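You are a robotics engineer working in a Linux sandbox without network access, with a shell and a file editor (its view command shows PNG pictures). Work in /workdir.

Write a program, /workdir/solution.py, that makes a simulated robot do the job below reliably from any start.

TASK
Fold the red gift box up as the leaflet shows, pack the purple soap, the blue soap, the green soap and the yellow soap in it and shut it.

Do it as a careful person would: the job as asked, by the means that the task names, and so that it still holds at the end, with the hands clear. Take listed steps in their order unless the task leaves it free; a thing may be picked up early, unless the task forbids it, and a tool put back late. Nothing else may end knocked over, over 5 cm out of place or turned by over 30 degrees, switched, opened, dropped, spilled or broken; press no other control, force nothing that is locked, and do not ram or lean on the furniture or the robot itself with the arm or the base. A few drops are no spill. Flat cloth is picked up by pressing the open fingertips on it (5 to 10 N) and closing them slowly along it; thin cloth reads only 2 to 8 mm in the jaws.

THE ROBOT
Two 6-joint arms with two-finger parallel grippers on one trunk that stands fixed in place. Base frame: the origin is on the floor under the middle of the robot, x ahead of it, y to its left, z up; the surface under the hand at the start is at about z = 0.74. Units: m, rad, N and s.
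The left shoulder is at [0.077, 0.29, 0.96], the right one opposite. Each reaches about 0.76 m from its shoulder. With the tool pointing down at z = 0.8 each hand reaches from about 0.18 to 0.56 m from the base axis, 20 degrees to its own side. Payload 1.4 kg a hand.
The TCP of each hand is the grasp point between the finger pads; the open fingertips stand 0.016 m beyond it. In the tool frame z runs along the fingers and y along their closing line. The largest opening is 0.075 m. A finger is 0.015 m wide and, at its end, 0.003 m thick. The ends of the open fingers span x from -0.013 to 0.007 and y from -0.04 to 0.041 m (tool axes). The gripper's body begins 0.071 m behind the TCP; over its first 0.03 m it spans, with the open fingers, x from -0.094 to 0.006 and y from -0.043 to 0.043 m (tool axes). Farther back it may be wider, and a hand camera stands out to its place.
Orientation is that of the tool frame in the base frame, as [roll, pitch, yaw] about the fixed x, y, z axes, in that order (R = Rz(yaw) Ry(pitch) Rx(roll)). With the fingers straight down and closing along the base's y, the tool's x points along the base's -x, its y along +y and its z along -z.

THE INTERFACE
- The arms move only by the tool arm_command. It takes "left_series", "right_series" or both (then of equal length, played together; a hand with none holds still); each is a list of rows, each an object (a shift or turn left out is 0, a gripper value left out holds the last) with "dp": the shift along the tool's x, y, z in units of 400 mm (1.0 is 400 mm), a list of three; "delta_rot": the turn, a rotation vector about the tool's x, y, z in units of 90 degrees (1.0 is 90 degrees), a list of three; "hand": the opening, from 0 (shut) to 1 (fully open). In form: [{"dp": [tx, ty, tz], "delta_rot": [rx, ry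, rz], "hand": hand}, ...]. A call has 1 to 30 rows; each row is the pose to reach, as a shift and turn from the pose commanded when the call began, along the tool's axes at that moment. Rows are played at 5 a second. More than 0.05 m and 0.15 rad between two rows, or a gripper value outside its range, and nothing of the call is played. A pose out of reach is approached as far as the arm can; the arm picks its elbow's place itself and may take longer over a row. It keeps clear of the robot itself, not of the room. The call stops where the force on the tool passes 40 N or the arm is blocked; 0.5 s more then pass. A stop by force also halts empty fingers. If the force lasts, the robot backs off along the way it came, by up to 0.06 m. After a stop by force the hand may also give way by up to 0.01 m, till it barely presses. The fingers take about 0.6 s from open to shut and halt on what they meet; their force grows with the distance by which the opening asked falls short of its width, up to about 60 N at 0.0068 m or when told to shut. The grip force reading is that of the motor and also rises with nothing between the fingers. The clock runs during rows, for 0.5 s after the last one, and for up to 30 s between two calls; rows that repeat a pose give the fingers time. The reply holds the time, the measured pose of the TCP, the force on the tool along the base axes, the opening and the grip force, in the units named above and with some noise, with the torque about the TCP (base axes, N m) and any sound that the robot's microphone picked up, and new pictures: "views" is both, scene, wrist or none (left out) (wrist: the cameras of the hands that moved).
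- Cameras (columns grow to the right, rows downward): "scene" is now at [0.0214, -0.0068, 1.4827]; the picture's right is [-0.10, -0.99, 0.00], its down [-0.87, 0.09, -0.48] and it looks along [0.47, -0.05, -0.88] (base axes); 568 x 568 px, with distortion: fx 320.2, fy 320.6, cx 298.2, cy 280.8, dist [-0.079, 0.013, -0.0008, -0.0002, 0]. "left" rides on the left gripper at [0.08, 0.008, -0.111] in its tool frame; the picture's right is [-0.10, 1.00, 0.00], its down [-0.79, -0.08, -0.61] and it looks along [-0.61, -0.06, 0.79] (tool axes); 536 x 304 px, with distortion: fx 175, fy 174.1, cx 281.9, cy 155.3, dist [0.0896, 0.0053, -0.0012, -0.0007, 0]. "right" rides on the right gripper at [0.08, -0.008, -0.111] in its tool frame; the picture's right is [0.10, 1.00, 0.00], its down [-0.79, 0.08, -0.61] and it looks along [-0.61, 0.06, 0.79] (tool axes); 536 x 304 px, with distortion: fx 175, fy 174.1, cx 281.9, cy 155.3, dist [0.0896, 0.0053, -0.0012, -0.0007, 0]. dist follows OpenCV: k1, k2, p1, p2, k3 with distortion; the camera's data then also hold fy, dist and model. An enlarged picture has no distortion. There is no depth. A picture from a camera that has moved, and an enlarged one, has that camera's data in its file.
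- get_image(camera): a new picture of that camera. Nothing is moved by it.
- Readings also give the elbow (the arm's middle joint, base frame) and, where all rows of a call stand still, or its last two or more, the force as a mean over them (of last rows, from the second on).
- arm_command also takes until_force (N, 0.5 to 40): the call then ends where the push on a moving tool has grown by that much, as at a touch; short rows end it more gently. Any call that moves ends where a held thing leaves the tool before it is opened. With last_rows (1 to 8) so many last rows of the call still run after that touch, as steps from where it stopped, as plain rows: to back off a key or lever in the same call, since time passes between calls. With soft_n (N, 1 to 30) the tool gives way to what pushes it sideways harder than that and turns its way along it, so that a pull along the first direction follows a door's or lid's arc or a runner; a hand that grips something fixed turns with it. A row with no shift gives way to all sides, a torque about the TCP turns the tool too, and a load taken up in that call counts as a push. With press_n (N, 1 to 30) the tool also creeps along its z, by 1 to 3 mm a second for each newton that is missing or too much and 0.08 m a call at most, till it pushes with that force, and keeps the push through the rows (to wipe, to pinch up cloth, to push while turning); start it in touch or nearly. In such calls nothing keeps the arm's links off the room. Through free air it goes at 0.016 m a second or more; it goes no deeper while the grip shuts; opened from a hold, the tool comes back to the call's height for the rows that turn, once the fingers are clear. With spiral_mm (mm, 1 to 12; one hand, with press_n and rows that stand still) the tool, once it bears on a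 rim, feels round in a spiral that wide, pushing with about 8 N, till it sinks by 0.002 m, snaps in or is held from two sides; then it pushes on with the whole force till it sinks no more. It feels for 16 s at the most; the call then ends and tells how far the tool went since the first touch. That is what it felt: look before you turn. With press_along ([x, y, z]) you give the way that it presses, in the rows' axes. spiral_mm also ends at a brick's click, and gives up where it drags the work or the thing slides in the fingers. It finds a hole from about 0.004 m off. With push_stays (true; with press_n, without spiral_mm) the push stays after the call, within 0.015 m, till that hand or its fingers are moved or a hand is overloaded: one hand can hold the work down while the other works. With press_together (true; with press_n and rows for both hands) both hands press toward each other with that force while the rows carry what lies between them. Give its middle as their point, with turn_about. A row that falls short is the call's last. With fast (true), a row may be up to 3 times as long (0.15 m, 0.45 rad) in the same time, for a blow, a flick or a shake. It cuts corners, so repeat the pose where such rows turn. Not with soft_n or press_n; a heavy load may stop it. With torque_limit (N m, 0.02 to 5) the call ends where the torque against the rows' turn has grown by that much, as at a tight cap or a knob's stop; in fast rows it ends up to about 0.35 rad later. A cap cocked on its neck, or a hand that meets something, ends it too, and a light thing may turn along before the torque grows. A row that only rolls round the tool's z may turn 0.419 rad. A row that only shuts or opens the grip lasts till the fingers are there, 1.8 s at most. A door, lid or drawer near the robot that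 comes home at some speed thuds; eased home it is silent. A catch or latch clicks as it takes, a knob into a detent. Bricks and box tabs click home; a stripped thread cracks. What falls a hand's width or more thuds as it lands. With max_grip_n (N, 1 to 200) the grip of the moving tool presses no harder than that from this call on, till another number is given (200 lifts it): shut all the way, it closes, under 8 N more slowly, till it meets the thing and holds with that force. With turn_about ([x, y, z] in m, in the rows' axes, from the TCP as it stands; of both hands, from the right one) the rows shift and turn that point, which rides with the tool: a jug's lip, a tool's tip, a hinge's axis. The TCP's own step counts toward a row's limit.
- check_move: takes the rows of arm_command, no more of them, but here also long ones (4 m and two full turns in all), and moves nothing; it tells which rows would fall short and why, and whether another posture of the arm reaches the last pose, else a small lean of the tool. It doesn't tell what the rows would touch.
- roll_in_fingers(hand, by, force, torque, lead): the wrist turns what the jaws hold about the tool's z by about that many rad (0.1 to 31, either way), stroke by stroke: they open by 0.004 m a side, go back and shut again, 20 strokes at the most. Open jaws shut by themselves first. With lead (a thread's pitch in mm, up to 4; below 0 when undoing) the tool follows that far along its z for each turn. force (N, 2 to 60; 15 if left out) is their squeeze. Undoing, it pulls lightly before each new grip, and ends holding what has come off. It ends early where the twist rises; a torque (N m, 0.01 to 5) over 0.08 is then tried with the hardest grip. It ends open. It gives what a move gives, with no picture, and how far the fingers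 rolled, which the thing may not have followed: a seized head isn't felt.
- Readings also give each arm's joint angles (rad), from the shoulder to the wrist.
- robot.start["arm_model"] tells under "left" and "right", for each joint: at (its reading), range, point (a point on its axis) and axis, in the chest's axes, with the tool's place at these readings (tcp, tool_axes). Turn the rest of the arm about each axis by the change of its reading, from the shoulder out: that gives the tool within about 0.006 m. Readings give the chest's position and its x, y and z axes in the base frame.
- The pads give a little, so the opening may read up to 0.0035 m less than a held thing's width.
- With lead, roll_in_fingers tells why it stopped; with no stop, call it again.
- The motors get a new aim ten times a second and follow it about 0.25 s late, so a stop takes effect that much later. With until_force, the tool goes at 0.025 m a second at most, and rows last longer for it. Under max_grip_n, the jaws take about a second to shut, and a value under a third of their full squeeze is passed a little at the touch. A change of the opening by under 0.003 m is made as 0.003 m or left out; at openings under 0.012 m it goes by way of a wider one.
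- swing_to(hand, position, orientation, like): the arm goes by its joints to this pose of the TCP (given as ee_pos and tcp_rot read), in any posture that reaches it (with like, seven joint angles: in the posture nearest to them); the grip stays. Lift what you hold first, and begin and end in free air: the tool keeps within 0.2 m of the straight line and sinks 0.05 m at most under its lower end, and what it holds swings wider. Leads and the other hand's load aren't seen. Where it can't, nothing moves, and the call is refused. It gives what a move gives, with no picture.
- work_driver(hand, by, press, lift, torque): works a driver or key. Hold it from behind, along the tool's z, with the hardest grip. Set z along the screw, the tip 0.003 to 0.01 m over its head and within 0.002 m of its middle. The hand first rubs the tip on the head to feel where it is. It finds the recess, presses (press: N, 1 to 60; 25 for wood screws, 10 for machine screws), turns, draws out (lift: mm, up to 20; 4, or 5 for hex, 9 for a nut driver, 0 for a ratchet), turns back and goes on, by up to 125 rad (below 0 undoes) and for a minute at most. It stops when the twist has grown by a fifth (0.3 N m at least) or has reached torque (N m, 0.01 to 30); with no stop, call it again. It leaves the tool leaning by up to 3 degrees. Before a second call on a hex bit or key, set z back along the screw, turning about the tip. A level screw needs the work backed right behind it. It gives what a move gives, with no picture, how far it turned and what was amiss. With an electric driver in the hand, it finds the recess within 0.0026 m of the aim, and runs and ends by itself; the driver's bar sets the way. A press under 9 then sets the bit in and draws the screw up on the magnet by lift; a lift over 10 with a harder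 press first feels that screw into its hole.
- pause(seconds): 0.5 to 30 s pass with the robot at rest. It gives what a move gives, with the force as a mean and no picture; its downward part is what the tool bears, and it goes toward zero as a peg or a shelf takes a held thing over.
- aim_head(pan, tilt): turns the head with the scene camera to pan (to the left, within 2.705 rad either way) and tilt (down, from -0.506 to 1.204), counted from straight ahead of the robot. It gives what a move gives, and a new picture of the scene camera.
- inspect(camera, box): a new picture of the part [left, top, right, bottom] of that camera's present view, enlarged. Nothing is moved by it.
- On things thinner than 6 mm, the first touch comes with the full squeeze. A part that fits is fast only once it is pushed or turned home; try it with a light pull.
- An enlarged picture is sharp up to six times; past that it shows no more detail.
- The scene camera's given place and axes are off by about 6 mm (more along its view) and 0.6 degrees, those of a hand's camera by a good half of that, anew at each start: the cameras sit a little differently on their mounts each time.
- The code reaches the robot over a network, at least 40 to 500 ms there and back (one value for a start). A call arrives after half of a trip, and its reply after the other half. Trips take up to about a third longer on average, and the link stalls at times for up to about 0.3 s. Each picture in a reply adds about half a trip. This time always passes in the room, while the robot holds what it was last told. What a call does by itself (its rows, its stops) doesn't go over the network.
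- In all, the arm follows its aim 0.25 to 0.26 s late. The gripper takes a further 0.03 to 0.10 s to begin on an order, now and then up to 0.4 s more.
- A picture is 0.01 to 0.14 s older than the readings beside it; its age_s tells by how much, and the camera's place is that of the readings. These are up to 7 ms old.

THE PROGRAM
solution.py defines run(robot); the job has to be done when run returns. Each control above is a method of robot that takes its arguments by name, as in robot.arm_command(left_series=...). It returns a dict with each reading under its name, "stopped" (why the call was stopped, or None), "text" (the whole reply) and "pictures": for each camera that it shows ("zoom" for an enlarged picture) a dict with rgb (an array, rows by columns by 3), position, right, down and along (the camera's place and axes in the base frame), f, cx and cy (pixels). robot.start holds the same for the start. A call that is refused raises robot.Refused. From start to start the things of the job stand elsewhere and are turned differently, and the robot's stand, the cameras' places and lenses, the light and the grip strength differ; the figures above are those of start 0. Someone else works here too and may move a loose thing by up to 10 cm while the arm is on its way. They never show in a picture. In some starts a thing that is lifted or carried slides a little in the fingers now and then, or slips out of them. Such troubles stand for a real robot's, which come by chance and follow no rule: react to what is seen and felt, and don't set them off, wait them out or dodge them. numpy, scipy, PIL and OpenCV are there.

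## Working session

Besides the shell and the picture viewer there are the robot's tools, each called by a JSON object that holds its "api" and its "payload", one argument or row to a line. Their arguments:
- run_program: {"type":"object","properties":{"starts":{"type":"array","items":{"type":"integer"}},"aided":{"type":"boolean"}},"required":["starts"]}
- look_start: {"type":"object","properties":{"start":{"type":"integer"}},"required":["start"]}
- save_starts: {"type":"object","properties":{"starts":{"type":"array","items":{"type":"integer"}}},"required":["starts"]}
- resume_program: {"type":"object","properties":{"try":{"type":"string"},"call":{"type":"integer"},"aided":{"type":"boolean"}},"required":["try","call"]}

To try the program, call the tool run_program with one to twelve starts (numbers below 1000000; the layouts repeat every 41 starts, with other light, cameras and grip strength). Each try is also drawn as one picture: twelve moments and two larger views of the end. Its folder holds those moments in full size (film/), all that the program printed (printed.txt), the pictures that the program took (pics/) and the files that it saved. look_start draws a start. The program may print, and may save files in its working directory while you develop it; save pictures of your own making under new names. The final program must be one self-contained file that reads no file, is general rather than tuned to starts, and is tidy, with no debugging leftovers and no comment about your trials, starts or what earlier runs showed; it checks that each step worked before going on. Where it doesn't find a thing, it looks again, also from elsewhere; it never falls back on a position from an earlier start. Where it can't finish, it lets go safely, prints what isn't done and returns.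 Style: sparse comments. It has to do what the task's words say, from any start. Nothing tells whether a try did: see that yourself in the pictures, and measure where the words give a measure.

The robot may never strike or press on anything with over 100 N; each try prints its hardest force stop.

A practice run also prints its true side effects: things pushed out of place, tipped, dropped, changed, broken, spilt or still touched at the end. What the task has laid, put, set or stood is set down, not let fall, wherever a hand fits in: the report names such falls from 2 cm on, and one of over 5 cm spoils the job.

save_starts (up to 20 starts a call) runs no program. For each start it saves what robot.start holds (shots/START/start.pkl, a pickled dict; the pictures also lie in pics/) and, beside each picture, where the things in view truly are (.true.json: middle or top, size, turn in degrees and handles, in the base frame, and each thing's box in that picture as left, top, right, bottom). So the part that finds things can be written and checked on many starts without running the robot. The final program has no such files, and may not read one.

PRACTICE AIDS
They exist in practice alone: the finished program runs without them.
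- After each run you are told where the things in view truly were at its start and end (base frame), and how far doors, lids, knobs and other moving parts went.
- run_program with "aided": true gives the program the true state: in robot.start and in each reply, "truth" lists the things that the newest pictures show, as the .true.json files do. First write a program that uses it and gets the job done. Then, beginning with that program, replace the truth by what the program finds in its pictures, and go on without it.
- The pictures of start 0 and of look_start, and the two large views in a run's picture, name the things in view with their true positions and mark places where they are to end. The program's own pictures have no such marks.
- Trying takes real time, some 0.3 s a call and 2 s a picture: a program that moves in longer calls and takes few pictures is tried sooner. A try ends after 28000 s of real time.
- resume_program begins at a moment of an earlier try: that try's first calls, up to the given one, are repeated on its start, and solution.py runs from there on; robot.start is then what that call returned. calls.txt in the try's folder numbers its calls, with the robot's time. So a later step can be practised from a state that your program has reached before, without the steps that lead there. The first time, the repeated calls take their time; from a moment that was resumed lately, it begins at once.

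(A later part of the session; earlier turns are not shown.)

{"api": "run_program", "payload": {
  "starts": [26,21,0,1,4,9],
  "aided": true
}}

```text
start 26: the program ran to its end; ended at 757 s after 352 calls; force stops 1, the hardest at 46 N; side effects: none; picture: runs/075_start26/film.png
truly, at the start (base frame, m): red gift box middle [0.345, 0.168, 0.741], turned 169.0 degrees; soap middle [0.288, 0.456, 0.75], turned -57.0 degrees; red gift box inside top [0.345, 0.166, 0.743], turned 169.0 degrees; soap middle [0.395, 0.471, 0.75], turned 144.0 degrees; soap middle [0.395, 0.575, 0.75], turned -58.0 degrees; soap middle [0.527, 0.494, 0.75], turned -169.0 degrees; red gift box back wall middle [0.325, 0.059, 0.741], turned to -0.0 degrees (shut 90.0, open 0.0); red gift box lid middle [0.305, -0.045, 0.741], turned to 0.0 degrees (shut 90.0, open 0.0); red gift box right back ear middle [0.211, 0.081, 0.741], turned to 0.0 degrees (shut 90.0, open 0.0); red gift box right lid wing middle [0.201, -0.028, 0.741], turned to 0.0 degrees (shut 90.0, open 0.0); red gift box left lid wing middle [0.408, -0.068, 0.741], turned to 0.0 degrees (shut 90.0, open 0.0); red gift box lid flap middle [0.286, -0.144, 0.741], turned to 0.0 degrees (shut 90.0, open 0.0); red gift box right side middle [0.231, 0.189, 0.741], turned to 0.0 degrees (shut 90.0, open 0.0); red gift box left back ear middle [0.438, 0.038, 0.741], turned to 0.0 degrees (shut 90.0, open 0.0); red gift box left side middle [0.459, 0.146, 0.741], turned to 0.0 degrees (shut 90.0, open 0.0); red gift box front wall middle [0.366, 0.276, 0.741], turned to -0.0 degrees (shut 90.0, open 0.0)
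truly, at the end (base frame, m): red gift box middle [0.34, -0.029, 0.741], turned -148.0 degrees; soap middle [0.288, 0.456, 0.75], turned -57.0 degrees; red gift box inside top [0.341, -0.03, 0.743], turned -148.0 degrees; soap middle [0.395, 0.471, 0.75], turned 144.0 degrees; soap middle [0.395, 0.575, 0.75], turned -58.0 degrees; soap middle [0.527, 0.494, 0.75], turned -169.0 degrees; red gift box right lid wing middle [0.369, -0.271, 0.742], turned to 0.0 degrees (shut 90.0, open 0.0); red gift box right back ear middle [0.302, -0.177, 0.763], turned to -38.9 degrees (shut 90.0, open 0.0); red gift box right side middle [0.26, -0.08, 0.765], turned to 82.4 degrees (shut 90.0, open 0.0)
truly, parts that move: red gift box back wall turns from 90 (shut) to 0 (open) degrees: -0 at the start, -0.2 to 0.2 on the way, 0.2 at the end; red gift box lid turns from 90 (shut) to 0 (open) degrees: 0 at the start, -0.3 to 0.2 on the way, -0.2 at the end; red gift box right back ear turns from 90 (shut) to 0 (open) degrees: 0 at the start, -78.8 to 0.6 on the way, -38.9 at the end; red gift box right lid wing turns from 90 (shut) to 0 (open) degrees: 0 at the start, 0 to 0 on the way, 0 at the end; red gift box left lid wing turns from 90 (shut) to 0 (open) degrees: 0 at the start, 0 to 0 on the way, 0 at the end; red gift box lid flap turns from 90 (shut) to 0 (open) degrees: 0 at the start, 0 to 0 on the way, 0 at the end; red gift box right side turns from 90 (shut) to 0 (open) degrees: 0 at the start, 0 to 161.3 on the way, 82.4 at the end; red gift box left back ear turns from 90 (shut) to 0 (open) degrees: 0 at the start, -77.4 to 0.6 on the way, -38.7 at the end
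cal10 cal10 dra side+L=2 side+L !109:stop=8 side+L=88 tow side-R=90 fe+L=80 tow fe-L=73 frontL=0,0,0 frontL=0,0,0 frontL=0,0,0 frontL=1,0,0 frontL=0,0,0 frontL=0,0,0 frontL=0,0,0 frontL=0,0,0 frontL=0,0,0 FAILED the front does not stay folded | n=352 clock=754 t=1238

start 21: the program ran to its end; ended at 632 s after 358 calls; force stops 0; side effects: none; picture: runs/075_start21/film.png
truly, at the start (base frame, m): red gift box middle [0.402, -0.202, 0.741], turned 148.0 degrees; soap middle [0.601, 0.077, 0.75], turned -148.0 degrees; red gift box inside top [0.401, -0.204, 0.743], turned 148.0 degrees; soap middle [0.386, 0.223, 0.75], turned 21.0 degrees; soap middle [0.34, 0.118, 0.75], turned -117.0 degrees; soap middle [0.442, 0.115, 0.75], turned 160.0 degrees; red gift box right side middle [0.304, -0.14, 0.741], turned to 0.0 degrees (shut 90.0, open 0.0); red gift box right front ear middle [0.365, -0.045, 0.741], turned to -0.0 degrees (shut 90.0, open 0.0); red gift box front wall middle [0.461, -0.109, 0.741], turned to -0.0 degrees (shut 90.0, open 0.0); red gift box wall top middle [0.476, -0.086, 0.741], turned to -0.0 degrees (shut 90.0, open 0.0); red gift box right back ear middle [0.245, -0.233, 0.741], turned to 0.0 degrees (shut 90.0, open 0.0); red gift box back wall middle [0.342, -0.296, 0.741], turned to -0.0 degrees (shut 90.0, open 0.0); red gift box inner wall middle [0.49, -0.063, 0.741], turned to -0.0 degrees (shut 90.0, open 0.0); red gift box left side middle [0.499, -0.264, 0.741], turned to 0.0 degrees (shut 90.0, open 0.0); red gift box left front ear middle [0.56, -0.169, 0.741], turned to -0.0 degrees (shut 90.0, open 0.0); red gift box left back ear middle [0.44, -0.357, 0.741], turned to 0.0 degrees (shut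 90.0, open 0.0)
truly, at the end (base frame, m): red gift box middle [0.351, 0.101, 0.741], turned 157.0 degrees; soap middle [0.601, 0.077, 0.75], turned -148.0 degrees; red gift box inside top [0.35, 0.1, 0.743], turned 157.0 degrees; soap middle [0.605, 0.328, 0.75], turned 119.0 degrees; soap middle [0.496, -0.412, 0.75], turned -151.0 degrees; soap middle [0.602, 0.153, 0.75], turned 179.0 degrees; red gift box right front ear middle [0.324, 0.211, 0.769], turned to 74.4 degrees (shut 90.0, open 0.0); red gift box inner wall middle [0.415, 0.253, 0.744], turned to -0.2 degrees (shut 90.0, open 0.0); red gift box wall top middle [0.404, 0.229, 0.742], turned to 1.8 degrees (shut 90.0, open 0.0); red gift box front wall middle [0.394, 0.203, 0.742], turned to 1.0 degrees (shut 90.0, open 0.0); red gift box left front ear middle [0.447, 0.158, 0.77], turned to 77.8 degrees (shut 90.0, open 0.0); red gift box right side middle [0.264, 0.138, 0.765], turned to 82.2 degrees (shut 90.0, open 0.0); red gift box lid flap middle [0.228, -0.191, 0.742], turned to 0.0 degrees (shut 90.0, open 0.0); red gift box left lid wing middle [0.364, -0.142, 0.742], turned to 0.0 degrees (shut 90.0, open 0.0); red gift box left side middle [0.439, 0.064, 0.765], turned to 81.4 degrees (shut 90.0, open 0.0); red gift box lid middle [0.267, -0.098, 0.742], turned to -0.2 degrees (shut 90.0, open 0.0)
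truly, parts that move: red gift box right side turns from 90 (shut) to 0 (open) degrees: 0 at the start, 0 to 155.3 on the way, 82.2 at the end; red gift box right front ear turns from 90 (shut) to 0 (open) degrees: -0 at the start, -51.7 to 146.8 on the way, 74.4 at the end; red gift box front wall turns from 90 (shut) to 0 (open) degrees: -0 at the start, -0 to 6.7 on the way, 1 at the end; red gift box wall top turns from 90 (shut) to 0 (open) degrees: -0 at the start, -0.1 to 9.1 on the way, 1.8 at the end; red gift box right back ear turns from 90 (shut) to 0 (open) degrees: 0 at the start, -60.5 to 0.2 on the way, -30.5 at the end; red gift box back wall turns from 90 (shut) to 0 (open) degrees: -0 at the start, -0.3 to 0.3 on the way, 0.2 at the end; red gift box inner wall turns from 90 (shut) to 0 (open) degrees: -0 at the start, -1 to 6.9 on the way, -0.2 at the end; red gift box left side turns from 90 (shut) to 0 (open) degrees: 0 at the start, 0 to 159 on the way, 81.4 at the end
cal7 cal9 pkR(4) pkL(10) dra side+L=89 pkL(13) tow side-L=83 tow fe-L=78 tow fe+L=74 frontL=1,3,0 frontL=0,2,0 frontL=0,4,1 frontL=2,2,0 frontL=0,4,1 frontL=1,2,0 frontL=0,4,1 frontL=1,3,0 frontL=0,6,1 FAILED the front does not stay folded | n=358 clock=629 t=1018

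start 0: the program ran to its end; ended at 629 s after 340 calls; force stops 1, the hardest at 40 N; side effects: none; picture: runs/075_start0/film.png
truly, at the start (base frame, m): red gift box middle [0.401, -0.169, 0.741], turned 145.0 degrees; soap middle [0.552, 0.159, 0.75], turned -144.0 degrees; red gift box inside top [0.4, -0.17, 0.743], turned 145.0 degrees; soap middle [0.399, 0.144, 0.75], turned 167.0 degrees; soap middle [0.341, 0.048, 0.75], turned -33.0 degrees; soap middle [0.546, 0.067, 0.75], turned -100.0 degrees; red gift box right side middle [0.307, -0.102, 0.741], turned to 0.0 degrees (shut 90.0, open 0.0); red gift box right back ear middle [0.243, -0.192, 0.741], turned to 0.0 degrees (shut 90.0, open 0.0); red gift box right front ear middle [0.372, -0.01, 0.741], turned to -0.0 degrees (shut 90.0, open 0.0); red gift box back wall middle [0.337, -0.259, 0.741], turned to -0.0 degrees (shut 90.0, open 0.0); red gift box right lid wing middle [0.188, -0.287, 0.741], turned to 0.0 degrees (shut 90.0, open 0.0); red gift box front wall middle [0.466, -0.079, 0.741], turned to -0.0 degrees (shut 90.0, open 0.0); red gift box inner wall middle [0.497, -0.035, 0.741], turned to -0.0 degrees (shut 90.0, open 0.0); red gift box wall top middle [0.481, -0.056, 0.741], turned to -0.0 degrees (shut 90.0, open 0.0); red gift box lid middle [0.276, -0.345, 0.741], turned to 0.0 degrees (shut 90.0, open 0.0); red gift box left side middle [0.496, -0.236, 0.741], turned to 0.0 degrees (shut 90.0, open 0.0)
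truly, at the end (base frame, m): red gift box middle [0.378, -0.142, 0.741], turned -170.0 degrees; soap middle [0.552, 0.159, 0.75], turned -144.0 degrees; red gift box inside top [0.378, -0.144, 0.743], turned -170.0 degrees; soap middle [0.399, 0.144, 0.75], turned 167.0 degrees; soap middle [0.347, 0.219, 0.75], turned 0.0 degrees; soap middle [0.451, 0.215, 0.75], turned 0.0 degrees; red gift box right lid wing middle [0.312, -0.377, 0.742], turned to 0.0 degrees (shut 90.0, open 0.0); red gift box right back ear middle [0.296, -0.268, 0.764], turned to -13.6 degrees (shut 90.0, open 0.0); red gift box lid middle [0.415, -0.355, 0.742], turned to -0.2 degrees (shut 90.0, open 0.0); red gift box lid flap middle [0.433, -0.455, 0.742], turned to 0.0 degrees (shut 90.0, open 0.0); red gift box back wall middle [0.397, -0.251, 0.742], turned to 0.2 degrees (shut 90.0, open 0.0); red gift box left lid wing middle [0.52, -0.34, 0.742], turned to 0.0 degrees (shut 90.0, open 0.0); red gift box right side middle [0.283, -0.159, 0.765], turned to 78.7 degrees (shut 90.0, open 0.0); red gift box left back ear middle [0.505, -0.226, 0.763], turned to -37.1 degrees (shut 90.0, open 0.0); red gift box left side middle [0.471, -0.126, 0.765], turned to 82.1 degrees (shut 90.0, open 0.0); gift box leaflet middle [0.686, -0.325, 0.875], turned -90.0 degrees
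truly, parts that move: red gift box right side turns from 90 (shut) to 0 (open) degrees: 0 at the start, 0 to 147.4 on the way, 78.7 at the end; red gift box right back ear turns from 90 (shut) to 0 (open) degrees: 0 at the start, -30.7 to 0.1 on the way, -13.6 at the end; red gift box right front ear turns from 90 (shut) to 0 (open) degrees: -0 at the start, -23.9 to 145.5 on the way, 74.8 at the end; red gift box back wall turns from 90 (shut) to 0 (open) degrees: -0 at the start, -0.3 to 0.3 on the way, 0.2 at the end; red gift box right lid wing turns from 90 (shut) to 0 (open) degrees: 0 at the start, 0 to 0 on the way, 0 at the end; red gift box front wall turns from 90 (shut) to 0 (open) degrees: -0 at the start, -0 to 7.4 on the way, 1 at the end; red gift box inner wall turns from 90 (shut) to 0 (open) degrees: -0 at the start, -0.8 to 7.9 on the way, -0.5 at the end; red gift box wall top turns from 90 (shut) to 0 (open) degrees: -0 at the start, -0.9 to 8.5 on the way, -0.8 at the end
cal9 cal9 pkL(5) side+L=86 tow side-R=0 side-R=86 fe+L=76 pkL(9) tow fe-L=77 frontL !225:stop=0,1,0 frontL=1,0,0 frontL=0,1,0 frontL=0,0,0 frontL=0,3,0 frontL=0,0,0 frontL=0,0,0 frontL=0,0,0 frontL=0,2,0 FAILED the front does not stay folded | n=340 clock=627 t=1001

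start 1: the program ran to its end; ended at 675 s after 335 calls; force stops 0; side effects: none; picture: runs/075_start1/film.png
truly, at the start (base frame, m): red gift box middle [0.352, -0.116, 0.741], turned 126.0 degrees; soap middle [0.656, 0.167, 0.75], turned -65.0 degrees; red gift box inside top [0.35, -0.117, 0.743], turned 126.0 degrees; soap middle [0.594, -0.001, 0.75], turned 103.0 degrees; soap middle [0.475, 0.075, 0.75], turned 126.0 degrees; soap middle [0.55, 0.132, 0.75], turned 176.0 degrees; red gift box left side middle [0.42, -0.209, 0.741], turned to 0.0 degrees (shut 90.0, open 0.0); red gift box back wall middle [0.262, -0.181, 0.741], turned to -0.0 degrees (shut 90.0, open 0.0); red gift box left back ear middle [0.331, -0.274, 0.741], turned to 0.0 degrees (shut 90.0, open 0.0); gift box leaflet middle [0.478, -0.348, 0.875], turned -135.0 degrees; red gift box right front ear middle [0.374, 0.044, 0.741], turned to -0.0 degrees (shut 90.0, open 0.0); red gift box front wall middle [0.441, -0.05, 0.741], turned to -0.0 degrees (shut 90.0, open 0.0); red gift box left front ear middle [0.511, -0.143, 0.741], turned to -0.0 degrees (shut 90.0, open 0.0); red gift box right side middle [0.283, -0.023, 0.741], turned to 0.0 degrees (shut 90.0, open 0.0); red gift box right back ear middle [0.194, -0.088, 0.741], turned to 0.0 degrees (shut 90.0, open 0.0); red gift box wall top middle [0.463, -0.034, 0.741], turned to -0.0 degrees (shut 90.0, open 0.0)
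truly, at the end (base frame, m): red gift box middle [0.256, 0.204, 0.078], turned -118.0 degrees; soap middle [0.656, 0.167, 0.75], turned -65.0 degrees; soap middle [0.594, -0.001, 0.75], turned 103.0 degrees; soap middle [0.554, 0.265, 0.75], turned 180.0 degrees; soap middle [0.663, 0.263, 0.75], turned 180.0 degrees; gift box leaflet middle [0.478, -0.348, 0.875], turned -135.0 degrees
truly, parts that move: red gift box left side turns from 90 (shut) to 0 (open) degrees: 0 at the start, 0 to 158.2 on the way, 88.5 at the end; red gift box back wall turns from 90 (shut) to 0 (open) degrees: -0 at the start, -0.1 to 1.6 on the way, 1.6 at the end; red gift box left back ear turns from 90 (shut) to 0 (open) degrees: 0 at the start, -66.1 to 0.4 on the way, -33.7 at the end; red gift box right front ear turns from 90 (shut) to 0 (open) degrees: -0 at the start, -24.8 to 149.7 on the way, 89.4 at the end; red gift box front wall turns from 90 (shut) to 0 (open) degrees: -0 at the start, -0 to 89.3 on the way, 87.4 at the end; red gift box left front ear turns from 90 (shut) to 0 (open) degrees: -0 at the start, -66.2 to 140.8 on the way, 89.4 at the end; red gift box right side turns from 90 (shut) to 0 (open) degrees: 0 at the start, 0 to 147.7 on the way, 88.9 at the end; red gift box right back ear turns from 90 (shut) to 0 (open) degrees: 0 at the start, -31.9 to 0.3 on the way, -14.5 at the end
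cal8 cal8 pkL(4) dra dra side+L=87 VIS[be+-32/-15] side-R=85 VIS[be+-32/-15] fe+L=79 VIS[be+-32/-15] tow VIS[be+-32/-15] fe-L=74 VIS[be+-32/-15] frontL=1,2,0 VIS[be+-32/-15] frontL=4,0,0 VIS[be+-32/-14] frontL=3,1,0 VIS[be+-32/-14] frontL=5,0,0 VIS[be+-32/-14] frontL=35,26,4 VIS[be+-32/-14] pkL(6) tow VIS[be+-29/-14] frontL prs prs prs !326:thud=89,85,94 FAILED there is no way to fold the back ear+ | n=335 clock=661 t=1106

start 4: the program ran to its end; ended at 806 s after 372 calls; force stops 1, the hardest at 42 N; side effects: none; picture: runs/075_start4/film.png
truly, at the start (base frame, m): red gift box middle [0.257, -0.073, 0.741], turned 144.0 degrees; soap middle [0.489, 0.233, 0.75], turned 8.0 degrees; red gift box inside top [0.256, -0.074, 0.743], turned 144.0 degrees; soap middle [0.685, 0.133, 0.75], turned 94.0 degrees; soap middle [0.411, 0.116, 0.75], turned 142.0 degrees; soap middle [0.547, 0.054, 0.75], turned 4.0 degrees; red gift box back wall middle [0.193, -0.163, 0.741], turned to -0.0 degrees (shut 90.0, open 0.0); red gift box left side middle [0.351, -0.14, 0.741], turned to 0.0 degrees (shut 90.0, open 0.0); red gift box right front ear middle [0.23, 0.086, 0.741], turned to -0.0 degrees (shut 90.0, open 0.0); red gift box right side middle [0.164, -0.005, 0.741], turned to 0.0 degrees (shut 90.0, open 0.0); red gift box front wall middle [0.322, 0.017, 0.741], turned to -0.0 degrees (shut 90.0, open 0.0); red gift box inner wall middle [0.354, 0.061, 0.741], turned to 0.0 degrees (shut 90.0, open 0.0); red gift box wall top middle [0.338, 0.039, 0.741], turned to -0.0 degrees (shut 90.0, open 0.0); red gift box left back ear middle [0.286, -0.23, 0.741], turned to 0.0 degrees (shut 90.0, open 0.0); red gift box left front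 ear middle [0.417, -0.049, 0.741], turned to -0.0 degrees (shut 90.0, open 0.0); red gift box lid middle [0.131, -0.248, 0.741], turned to 0.0 degrees (shut 90.0, open 0.0)
truly, at the end (base frame, m): red gift box middle [0.209, -0.093, 0.741], turned 160.0 degrees; soap middle [0.489, 0.233, 0.75], turned 8.0 degrees; red gift box inside top [0.209, -0.095, 0.743], turned 160.0 degrees; soap middle [0.685, 0.133, 0.75], turned 94.0 degrees; soap middle [0.533, 0.307, 0.75], turned 179.0 degrees; soap middle [0.601, 0.202, 0.75], turned 0.0 degrees; gift box leaflet middle [0.433, -0.326, 0.875], turned -135.0 degrees; red gift box left lid wing middle [0.235, -0.335, 0.742], turned to 0.1 degrees (shut 90.0, open 0.0); red gift box left back ear middle [0.278, -0.229, 0.763], turned to -35.4 degrees (shut 90.0, open 0.0); red gift box lid middle [0.137, -0.297, 0.742], turned to -0.1 degrees (shut 90.0, open 0.0); red gift box lid flap middle [0.103, -0.392, 0.742], turned to 0.2 degrees (shut 90.0, open 0.0); red gift box back wall middle [0.172, -0.198, 0.742], turned to 0.1 degrees (shut 90.0, open 0.0); red gift box left side middle [0.299, -0.125, 0.765], turned to 81.7 degrees (shut 90.0, open 0.0); red gift box inner wall middle [0.264, 0.062, 0.743], turned to -0.4 degrees (shut 90.0, open 0.0); red gift box wall top middle [0.255, 0.037, 0.743], turned to -0.7 degrees (shut 90.0, open 0.0); red gift box right front ear middle [0.176, 0.013, 0.77], turned to 78.0 degrees (shut 90.0, open 0.0)
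truly, parts that move: red gift box back wall turns from 90 (shut) to 0 (open) degrees: -0 at the start, -0.6 to 0.4 on the way, 0.1 at the end; red gift box left side turns from 90 (shut) to 0 (open) degrees: 0 at the start, 0 to 159.9 on the way, 81.7 at the end; red gift box right front ear turns from 90 (shut) to 0 (open) degrees: -0 at the start, -78.8 to 149.8 on the way, 78 at the end; red gift box right side turns from 90 (shut) to 0 (open) degrees: 0 at the start, 0 to 161.5 on the way, 80.9 at the end; red gift box front wall turns from 90 (shut) to 0 (open) degrees: -0 at the start, -0 to 7.1 on the way, 1.2 at the end; red gift box inner wall turns from 90 (shut) to 0 (open) degrees: 0 at the start, -0.8 to 7.5 on the way, -0.4 at the end; red gift box wall top turns from 90 (shut) to 0 (open) degrees: -0 at the start, -0.8 to 8.1 on the way, -0.7 at the end; red gift box left back ear turns from 90 (shut) to 0 (open) degrees: 0 at the start, -74.3 to 0.3 on the way, -35.4 at the end
cal8 cal7 pkL(10) pkL(9) dra dra side+L !103:stop=0 side+L=85 tow tow side-R=88 tow fe+L=80 tow tow tow tow fe-L=71 frontL=1,0,0 frontL=0,1,0 frontL=0,0,0 frontL=1,0,0 frontL=1,0,0 frontL=1,0,0 frontL=0,3,0 frontL=0,0,0 frontL=1,1,0 FAILED the front does not stay folded | n=372 clock=803 t=1319

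start 9: the program ran to its end; ended at 605 s after 338 calls; force stops 2, the hardest at 40 N; side effects: none; picture: runs/075_start9/film.png
truly, at the start (base frame, m): red gift box middle [0.312, -0.211, 0.741], turned 134.0 degrees; soap middle [0.439, -0.004, 0.75], turned 66.0 degrees; red gift box inside top [0.311, -0.213, 0.743], turned 134.0 degrees; soap middle [0.507, 0.053, 0.75], turned -39.0 degrees; soap middle [0.56, -0.1, 0.75], turned 132.0 degrees; soap middle [0.632, 0.061, 0.75], turned -78.0 degrees; red gift box front wall middle [0.392, -0.134, 0.741], turned to -0.0 degrees (shut 90.0, open 0.0); red gift box wall top middle [0.411, -0.115, 0.741], turned to -0.0 degrees (shut 90.0, open 0.0); red gift box inner wall middle [0.431, -0.096, 0.741], turned to 0.0 degrees (shut 90.0, open 0.0); red gift box left side middle [0.393, -0.294, 0.741], turned to 0.0 degrees (shut 90.0, open 0.0); red gift box left front ear middle [0.474, -0.216, 0.741], turned to -0.0 degrees (shut 90.0, open 0.0); red gift box right side middle [0.232, -0.128, 0.741], turned to 0.0 degrees (shut 90.0, open 0.0); red gift box right front ear middle [0.313, -0.05, 0.741], turned to -0.0 degrees (shut 90.0, open 0.0); red gift box back wall middle [0.233, -0.289, 0.741], turned to -0.0 degrees (shut 90.0, open 0.0); red gift box left back ear middle [0.314, -0.371, 0.741], turned to 0.0 degrees (shut 90.0, open 0.0); red gift box right back ear middle [0.153, -0.205, 0.741], turned to 0.0 degrees (shut 90.0, open 0.0)
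truly, at the end (base frame, m): red gift box middle [0.29, -0.145, 0.741], turned 156.0 degrees; soap middle [0.537, 0.177, 0.75], turned -179.0 degrees; red gift box inside top [0.289, -0.147, 0.743], turned 156.0 degrees; soap middle [0.584, -0.233, 0.75], turned -59.0 degrees; soap middle [0.56, -0.1, 0.75], turned 132.0 degrees; soap middle [0.632, 0.061, 0.75], turned -78.0 degrees; red gift box lid flap middle [0.16, -0.435, 0.742], turned to 0.0 degrees (shut 90.0, open 0.0); gift box leaflet middle [0.432, -0.467, 0.875], turned -135.0 degrees; red gift box left lid wing middle [0.296, -0.389, 0.742], turned to 0.0 degrees (shut 90.0, open 0.0); red gift box lid middle [0.201, -0.343, 0.742], turned to -0.2 degrees (shut 90.0, open 0.0); red gift box left back ear middle [0.345, -0.287, 0.763], turned to -27.7 degrees (shut 90.0, open 0.0); red gift box back wall middle [0.245, -0.246, 0.742], turned to 0.1 degrees (shut 90.0, open 0.0); red gift box left side middle [0.378, -0.185, 0.765], turned to 79.7 degrees (shut 90.0, open 0.0); red gift box inner wall middle [0.358, 0.005, 0.742], turned to -0.7 degrees (shut 90.0, open 0.0); red gift box right side middle [0.203, -0.106, 0.765], turned to 79.1 degrees (shut 90.0, open 0.0); red gift box right front ear middle [0.265, -0.034, 0.77], turned to 74.4 degrees (shut 90.0, open 0.0)
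truly, parts that move: red gift box front wall turns from 90 (shut) to 0 (open) degrees: -0 at the start, -0 to 8.1 on the way, 0.9 at the end; red gift box wall top turns from 90 (shut) to 0 (open) degrees: -0 at the start, -1 to 7.8 on the way, -1 at the end; red gift box inner wall turns from 90 (shut) to 0 (open) degrees: 0 at the start, -0.8 to 7.2 on the way, -0.7 at the end; red gift box left side turns from 90 (shut) to 0 (open) degrees: 0 at the start, 0 to 155.9 on the way, 79.7 at the end; red gift box left front ear turns from 90 (shut) to 0 (open) degrees: -0 at the start, -57.7 to 133.3 on the way, 68.3 at the end; red gift box right side turns from 90 (shut) to 0 (open) degrees: 0 at the start, 0 to 148.8 on the way, 79.1 at the end; red gift box right front ear turns from 90 (shut) to 0 (open) degrees: -0 at the start, -28 to 146.3 on the way, 74.4 at the end; red gift box back wall turns from 90 (shut) to 0 (open) degrees: -0 at the start, -0.1 to 0.2 on the way, 0.1 at the end
cal9 cal10 pkL(5) side+L !73:stop=3 side+L !87:stop=4 side+L=85 VIS[be+-32/-16] tow VIS[be+-32/-16] side-R=84 VIS[be+-32/-16] fe+L=76 VIS[be+-32/-16] pkR(9) tow VIS[be+-32/-16] fe-L=69 VIS[be+-32/-16] frontL=2,1,0 VIS[be+-32/-16] frontL=0,3,0 VIS[be+-32/-16] frontL=0,2,0 VIS[be+-32/-16] frontL=0,2,0 VIS[be+-32/-16] frontL=0,2,0 VIS[be+-32/-16] frontL=1,2,0 VIS[be+-32/-16] frontL=0,3,0 VIS[be+-32/-16] frontL=1,1,0 VIS[be+-32/-16] frontL=0,1,0 VIS[be+-32/-16] FAILED the front does not stay folded | n=338 clock=603 t=988
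```

```bash
cd /workdir; awk '/job front/{c++} c==1||c==3' runs/075_start26/log.txt | cut -c1-140 | grep -v "^CK" | head -22; echo; awk '/job front/{c++} c==6' runs/075_start1/log.txt | cut -c1-170 | head -50; cut -c1-330 /tmp/dry.log | grep -v " OK |" ; grep -c " OK |" /tmp/dry.log
```

```text
  job front ear+ left z [-0.4   0.2  -0.89] x [-0.1  1.   0.3] p [  89. -128.] | pin [-23.   6.] [-0.04 -0.08 -1.  ] from -41
     194 4  -41  w0 e[-5 -2 1] L[0 0 0] x[0 0 0] F[1 0 3] t-2 | e[-2 10 -2] F[0 -2 3] t8
     195 4  -41  w0 e[0 0 -1] L[0 0 0] x[0 0 0] F[0 -1 1] t-2 | e[-2 10 -2] F[0 -4 6] t8
     196 13  65  w0 e[0 0 5] L[-1 1 0] x[0 0 0] F[3 1 2] t-1 | e[-3 10 -2] F[0 -2 11] t7
     197 15  92  w0 e[2 1 4] L[0 2 0] x[0 0 0] F[2 2 2] t-1 | e[-3 10 -2] F[0 -3 11] t7
     198 17  118  w0 e[1 0 4] L[1 1 0] x[0 0 0] F[1 0 0] t-1 | e[-3 10 -2] F[1 3 12] t7
     200 19 deepest 145 true 148 d [-1.  1.] w0 e[4 0 2] L[2 1 0] x[0 0 -1] F[0 0 1] t-1 | e[-2 10 -2] F[1 1 12] t7
     201 27  65  w0 e[1 -1 4] L[0 0 0] x[0 0 0] F[-1 -1 -1] t-1 | e[-4 5 0] F[-1 -6 -1] t7
  box 204 151,78,-33 moved [0. 0.] 0.0 err [-0.  2.] -0.2 [0.01]  side+ 83/82 fe+ 80/78 be+ -40 side- 90 fe- -40 be- -39/-39
   tow_box 151,78,-33 -> 120,-12,34
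  box 211 129,-5,33 moved [-11.  -1.] -1.0 err [-1.  2.] -0.6 [0.02]  side+ 82/82 fe+ 78 be+ -39/-39 side- 91 fe- -39/-39 be- -39
  job front left z [ 0.34  0.13 -0.93] x [ 0.9 -0.   0.3] p [   0. -162.] | pin [-17.  68.] [ 0.02  0.03 -1.  ] from 0,0,0
     230 4  0,0,0  w50 e[-7 2 1] L[0 0 0] x[0 0 0] F[0 0 3] t0 | e[4 7 -2] F[-2 -1 7] t-1
     231 4  0,0,0  w50 e[-2 1 0] L[0 0 0] x[0 0 0] F[0 1 0] t-0 | e[5 7 -2] F[-4 0 6] t-1
     232 6 table 0,0,0  w50 e[-3 2 1] L[0 0 -4] x[0 0 0] F[-1 -2 10] t-0 | e[5 7 -2] F[-1 0 7] t-1
     233 8 table 0,0,0  w50 e[-3 1 0] L[0 0 -13] x[0 0 0] F[-2 0 18] t-0 | e[4 7 -2] F[-2 0 18] t-1
     235 17 held 6,9,7 true 6,7,6 d [-0.  2.] w51 e[-2 0 -2] L[0 9 -1] x[0 0 0] F[0 -10 -1] t-0 | e[5 6 -2] F[1 4 25] t-0
     236 26  7,25,13  w44 e[4 -2 -3] L[0 0 0] x[0 0 0] F[1 -1 -1] t-0 | e[4 2 -3] F[1 1 -1] t-0
  box 239 131,-12,33 moved [1. 2.] 0.1 err [-1.  1.] -0.7 [0.04]  side+ 82/82 fe+ 77 be+ -38/-39 side- 86 fe- 73 be- -39

  job front left z [ 0.    0.14 -0.99] x [1. 0. 0.] p [   0. -161.] | pin [-23.  18.] [-0.05  0.16 -0.99] from 3,1,0
     249 4  0,0,0  w50 e[-1 -1 0] L[0 0 0] x[0 0 0] F[0 -1 1] t0 | e[0 -3 -1] F[-1 -1 8] t-1
     250 6 table 0,0,0  w50 e[-1 -1 2] L[0 0 -4] x[0 0 0] F[-5 1 9] t-0 | e[0 -3 -1] F[-1 -2 8] t-1
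     251 8 table 0,0,0  w50 e[-1 -2 0] L[0 0 -13] x[0 0 0] F[-1 0 18] t-0 | e[0 -3 -1] F[0 -1 21] t-0
     253 17 held 6,9,7 true 8,6,5 d [-1. -1.] w51 e[2 2 -1] L[0 9 -1] x[0 0 0] F[0 -10 -1] t-0 | e[2 -2 -1] F[0 3 18] t-0
     254 26  7,25,13  w44 e[-1 -1 -1] L[0 0 0] x[0 0 0] F[-1 2 -1] t-0 | e[2 0 -1] F[0 0 -1] t-0
  box 257 143,42,21 moved [0. 0.] 0.2 err [-2.  1.] 0.1 [0.02]  front 5 side+ 83/81 fe+ 78 be+ -32/-14 side- 80/81 fe- 75 be- -35/-34
## VIS[be+-32/-14]
CK 260 before front t=841 clock=530
3 drag[170,0]  side+L side-R fe+L park0L(45,359;0/0/0) tow[95,45] fe-L frontL frontL frontL prs32,0.9 be-R tow[170,225] be+R wing+L wing-R flapR backR PACK1L(;21/21/0) PACK0L(;21/21/0) draw2  draw2  draw2  draw2  draw2 draw3  draw2 draw3  draw2 draw3  draw2 draw3 FAILED the soaps are not all in the box | rows 1948 calls 301 33s
5 side-R park0L(170,388;42/42/0) park2R(270,313;49/49/0) tow[145,45] side+L fe+L tow[95,-45] fe-R frontL frontL frontL prs10,1.0 be-R tow[120,225] be+R wing+L wing-R flapR backR PACK2R(;43/33/9) PACK1L(;28/28/0) park3R(270,238;36/35/0) draw3  draw0  PACK0L(;21/32/15) draw3  draw3  draw3  draw3  draw3  draw3  draw3  draw3 FAILED 
7 park0L(45,540;0/0/0) park2R(370,315;35/35/0) drag[170,180]  side+L park1L(120,440;0/0/0) tow[95,180] side-L park1L(245,215;0/0/0) fe-L park1R(195,-10;18/14/0) tow[145,225] fe+L frontL frontL frontL prs32,0.8 be+R be-R park1L(95,440;7/7/0) tow[220,315] wing+L wing-R flapR backR tow[220,315] PACK1L(;13/7/0) PACK0L(;21/21/0) draw
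13 park0R(370,265;28/28/0) park2L(195,515;35/35/0) park3L(270,465;42/42/0) drag[145,225]  side+L side-R fe+L tow[95,135] fe-L frontL frontL frontL prs32,0.9 be-R tow[170,315] be+R wing+L wing-R flapR backR PACK1L(;0/0/0) PACK3L(;43/33/9) PACK2L(;28/30/12) draw0  draw0  draw0  draw0  draw0  draw0  draw0  draw0  draw0  draw0  draw
15 drag[145,-45]  side+L side-R fe+L tow[95,-90] fe-L frontL frontL park0L(45,373;0/0/0) tow[120,45] frontL prs13,1.0 be-R tow[170,135] be+R wing+L wing-R flapR backR PACK1L(;30/28/0) draw2  draw2  draw2 draw0  draw2 draw0 draw3  draw2 draw0 draw3  draw2 draw0 draw3 FAILED the soaps are not all in the box | rows 1787 calls 284 5
16 park0L(45,478;13/7/0) park1L(195,478;42/42/0) draw3  draw3  draw3  draw3  draw3 draw3 draw3 draw3 FAILED there is no way to fold the side+ | rows 360 calls 48 52s
20 side+L side-R fe+L tow[120,-90] fe-L frontL frontL park2R(320,237;35/35/0) draw3  park3L(45,462;18/14/0) tow[170,135] frontL prs32,0.8 be+R be-R wing+L wing-R tow[170,135] flapR backR PACK1L(;7/7/0) PACK2R(;28/28/0) PACK3L(;42/33/9) draw0  draw0  draw0  draw0 FAILED the soaps are not all in the box | rows 2090 calls 286 49s
25 park0L(45,392;0/0/0) drag[145,90]  side+L side-R fe+L park1L(120,467;28/28/0) tow[95,45] fe-L frontL frontL frontL prs33,0.8 be-R tow[170,225] be+R wing+L wing-R flapR tow[170,180] backR PACK3L(;30/28/0) PACK0L(;14/14/0) PACK1L(;42/33/9) draw2  draw2  draw2 FAILED the soaps are not all in the box | rows 1776 calls 278 43s
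17
```

```bash
cd /workdir && grep -B7 -A1 "^  ! " runs/075_start26/log.txt runs/075_start4/log.txt runs/075_start9/log.txt -h | grep -v "^  box\|^CK" | cut -c1-125 | awk 'length>3' | head -34; echo; awk '/job front left/{c++} c==6' runs/075_start1/log.txt | cut -c1-170 | head -30
```

```text
     101 13 press 2  w66 e[1 -3 0] L[-8 0 -11] x[0 0 0] F[10 5 1] t0 | e[2 1 -2] F[-2 1 24] t-3
     102 14 press 2  w66 e[-1 -3 0] L[-8 0 -20] x[0 0 0] F[5 -2 22] t-2 | e[2 1 -2] F[-4 2 25] t-2
     103 24 press 2  w65 e[0 -2 0] L[-8 0 -20] x[0 0 0] F[6 -2 22] t-2 | e[2 1 -2] F[-4 1 23] t-2
     104 28 press 12  w64 e[0 -3 0] L[-8 0 -14] x[0 0 0] F[10 -2 20] t-2 | e[2 1 -2] F[-5 0 23] t-2
     106 31  27 true 27 d [-1.  2.] w62 e[1 -3 1] L[-8 0 -13] x[0 0 0] F[5 -3 16] t-1 | e[2 1 -2] F[-3 0 24] t-2
     107 37  7  w50 e[0 -1 -1] L[0 0 0] x[0 0 0] F[1 1 2] t-1 | e[1 0 -2] F[-2 0 23] t-2
     108 39 table 7  w50 e[3 -3 0] L[0 0 -5] x[0 0 0] F[2 -10 21] t-1 | e[1 0 -2] F[-1 1 24] t-2
  ! 109 stopped in row 4 (left hand): the force on the tool passed its limit at 46 N (the readings are from after the stop); 
     94 13    w0 e[2 2 -3] L[0 0 0] x[0 0 0] F[1 1 -2] t-1
  job side+ left z [-0.04  0.17 -0.98] x [0.  1.  0.2] p [107.   0.] | pin [-17.   1.] [ 0.55 -0.2  -0.81] from 0
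     100 4  0  w66 e[-1 -2 0] L[0 0 0] x[0 0 0] F[2 1 2] t-1 | e[-3 0 1] F[-1 -2 6] t2
     101 6 table 0  w66 e[1 -4 -3] L[0 0 -4] x[0 0 0] F[0 0 2] t-1 | e[-3 0 1] F[0 -1 6] t2
     102 8 table 0  w66 e[3 -7 -5] L[0 0 -13] x[0 0 0] F[6 -2 16] t-1 | e[-2 0 1] F[1 1 18] t2
  ! 103 stopped in row 5 (left hand): the force on the tool passed its limit at 42 N (the readings are from after the stop); 
## pkL(5)
     off [-1.  5.  0.] 0
  job side+ left z [-0.04  0.34 -0.94] x [0.  0.9 0.3] p [107. -35.] | pin [  7. -22.] [ 0.36 -0.37 -0.86] from 0
     70 4  0  w66 e[0 0 -1] L[0 0 0] x[0 0 0] F[4 0 1] t-1 | e[-2 1 -1] F[-2 2 10] t-1
     71 6 table 0  w66 e[1 -1 0] L[0 0 -4] x[0 0 0] F[3 -1 7] t-0 | e[-2 1 -1] F[-2 2 11] t-1
     72 8 table 0  w66 e[2 1 1] L[0 0 -13] x[0 0 0] F[-2 -1 15] t-0 | e[-2 1 -1] F[-3 0 17] t-1
  ! 73 stopped in row 3 (right hand): the force on the tool passed its limit at 40 N (the readings are from after the stop); 
  job side+ left z [-0.04  0.5  -0.87] x [0.  0.9 0.5] p [107. -35.] | pin [-32. -36.] [-0.06 -0.38 -0.92] from 3
     83 4  3  w66 e[-8 -2 1] L[0 0 0] x[0 0 0] F[3 0 1] t-0 | e[-1 10 -1] F[1 1 8] t4
     84 4  3  w66 e[-1 -1 -2] L[0 0 0] x[0 0 0] F[-2 -1 -1] t-1 | e[-1 10 -1] F[0 1 9] t4
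     85 6 table 3  w66 e[1 -2 0] L[0 0 -4] x[0 0 0] F[-1 -1 6] t1 | e[-1 10 -1] F[0 1 8] t4
     86 8 table 3  w66 e[1 -2 0] L[0 0 -13] x[0 0 0] F[1 -2 18] t1 | e[-2 9 -1] F[1 2 20] t5
  ! 87 stopped in row 3 (right hand): the force on the tool passed its limit at 40 N (the readings are from after the stop); 

  job front left z [-0.34  0.   -0.94] x [ 0.9  0.  -0.3] p [ 46. -77.] | pin [-35.  69.] [ 0.28 -0.36 -0.89] from 33,24,4
     300 4  33,24,4  w60 e[0 -1 3] L[0 0 0] x[0 0 0] F[-1 -1 1] t-1 | e[-2 2 0] F[-1 -2 9] t-0
     302 14 rolled 90,62,106 true 89,96,63,90,90 d [ 0. -0.] w19 e[-2 2 5] L[0 0 0] x[0 0 0] F[5 1 11] t-3 | e[0 2 -1] F[1 -1 25] t0
     303 18  90,90,90  w15 e[-2 5 4] L[0 0 0] x[0 0 0] F[1 -2 14] t-3 | e[0 2 -1] F[-1 0 25] t0
     305 26 latch 90,90,90 true 89,82,85,90,90 d [ 0. -0.] w17 e[-4 4 4] L[0 0 -7] x[0 0 0] F[2 1 18] t-3 | e[1 1 -3] F[-1 0 -2] t0
  press right [-60. -82.  55.] z [ 0.28 -0.36 -0.89] x [ 0.1   0.93 -0.34]
     307 2    w0 e[-1 -1 1] L[0 0 0] x[0 0 0] F[-1 -6 0] t-1
     308 4 press   w0 e[-4 5 -5] L[0 0 -9] x[0 0 0] F[-1 -2 10] t-2
     309 6 press   w0 e[-2 5 -7] L[0 0 -23] x[0 0 0] F[-1 2 27] t-2
     310 10    w0 e[0 0 -4] L[0 0 0] x[0 0 0] F[1 3 -2] t-2
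     true 89,81,86
  press right [-60. -78.  55.] z [ 0.28 -0.36 -0.89] x [ 0.1   0.93 -0.34]
     313 2    w0 e[0 0 3] L[0 0 0] x[0 0 0] F[0 0 1] t0
     314 4 press   w0 e[-3 14 -16] L[0 0 -9] x[0 0 0] F[0 -1 1] t-2
     315 6 press   w0 e[-10 33 -39] L[0 0 -23] x[0 0 0] F[0 1 0] t-4
     316 10    w0 e[-3 1 -12] L[0 0 0] x[0 0 0] F[1 -1 -2] t-9
     true 89,80,87
  press right [-60. -86.  55.] z [ 0.28 -0.36 -0.89] x [ 0.1   0.93 -0.34]
     319 2    w0 e[-3 -1 2] L[0 0 0] x[0 0 0] F[0 0 1] t-0
     320 4 press   w0 e[-3 4 -2] L[0 0 -9] x[0 0 0] F[-3 -1 12] t-2
     321 6 press   w0 e[-1 6 -5] L[0 0 -23] x[0 0 0] F[-1 2 26] t-2
     322 10    w0 e[0 2 -7] L[0 0 0] x[0 0 0] F[0 0 -1] t-2
     true 89,79,88
  ! 326 heard: thud
  box 332 -32,-77,-145 moved [-342. -175.] -145.0 err [-227. -349.] 107.4 [0.5, 0.73, 0.84] tilt 166 front 89 rim 85 inner 94 side+ 89 fe+ 90 be+ -29 side- 89 fe- 90 be- 
## FAILED there is no way to fold the back ear+
Traceback (most recent call last):
  File "solution.py", line 2441, in run
    try: MAIN(s); brief('DONE')
         ~~~~^^^
```

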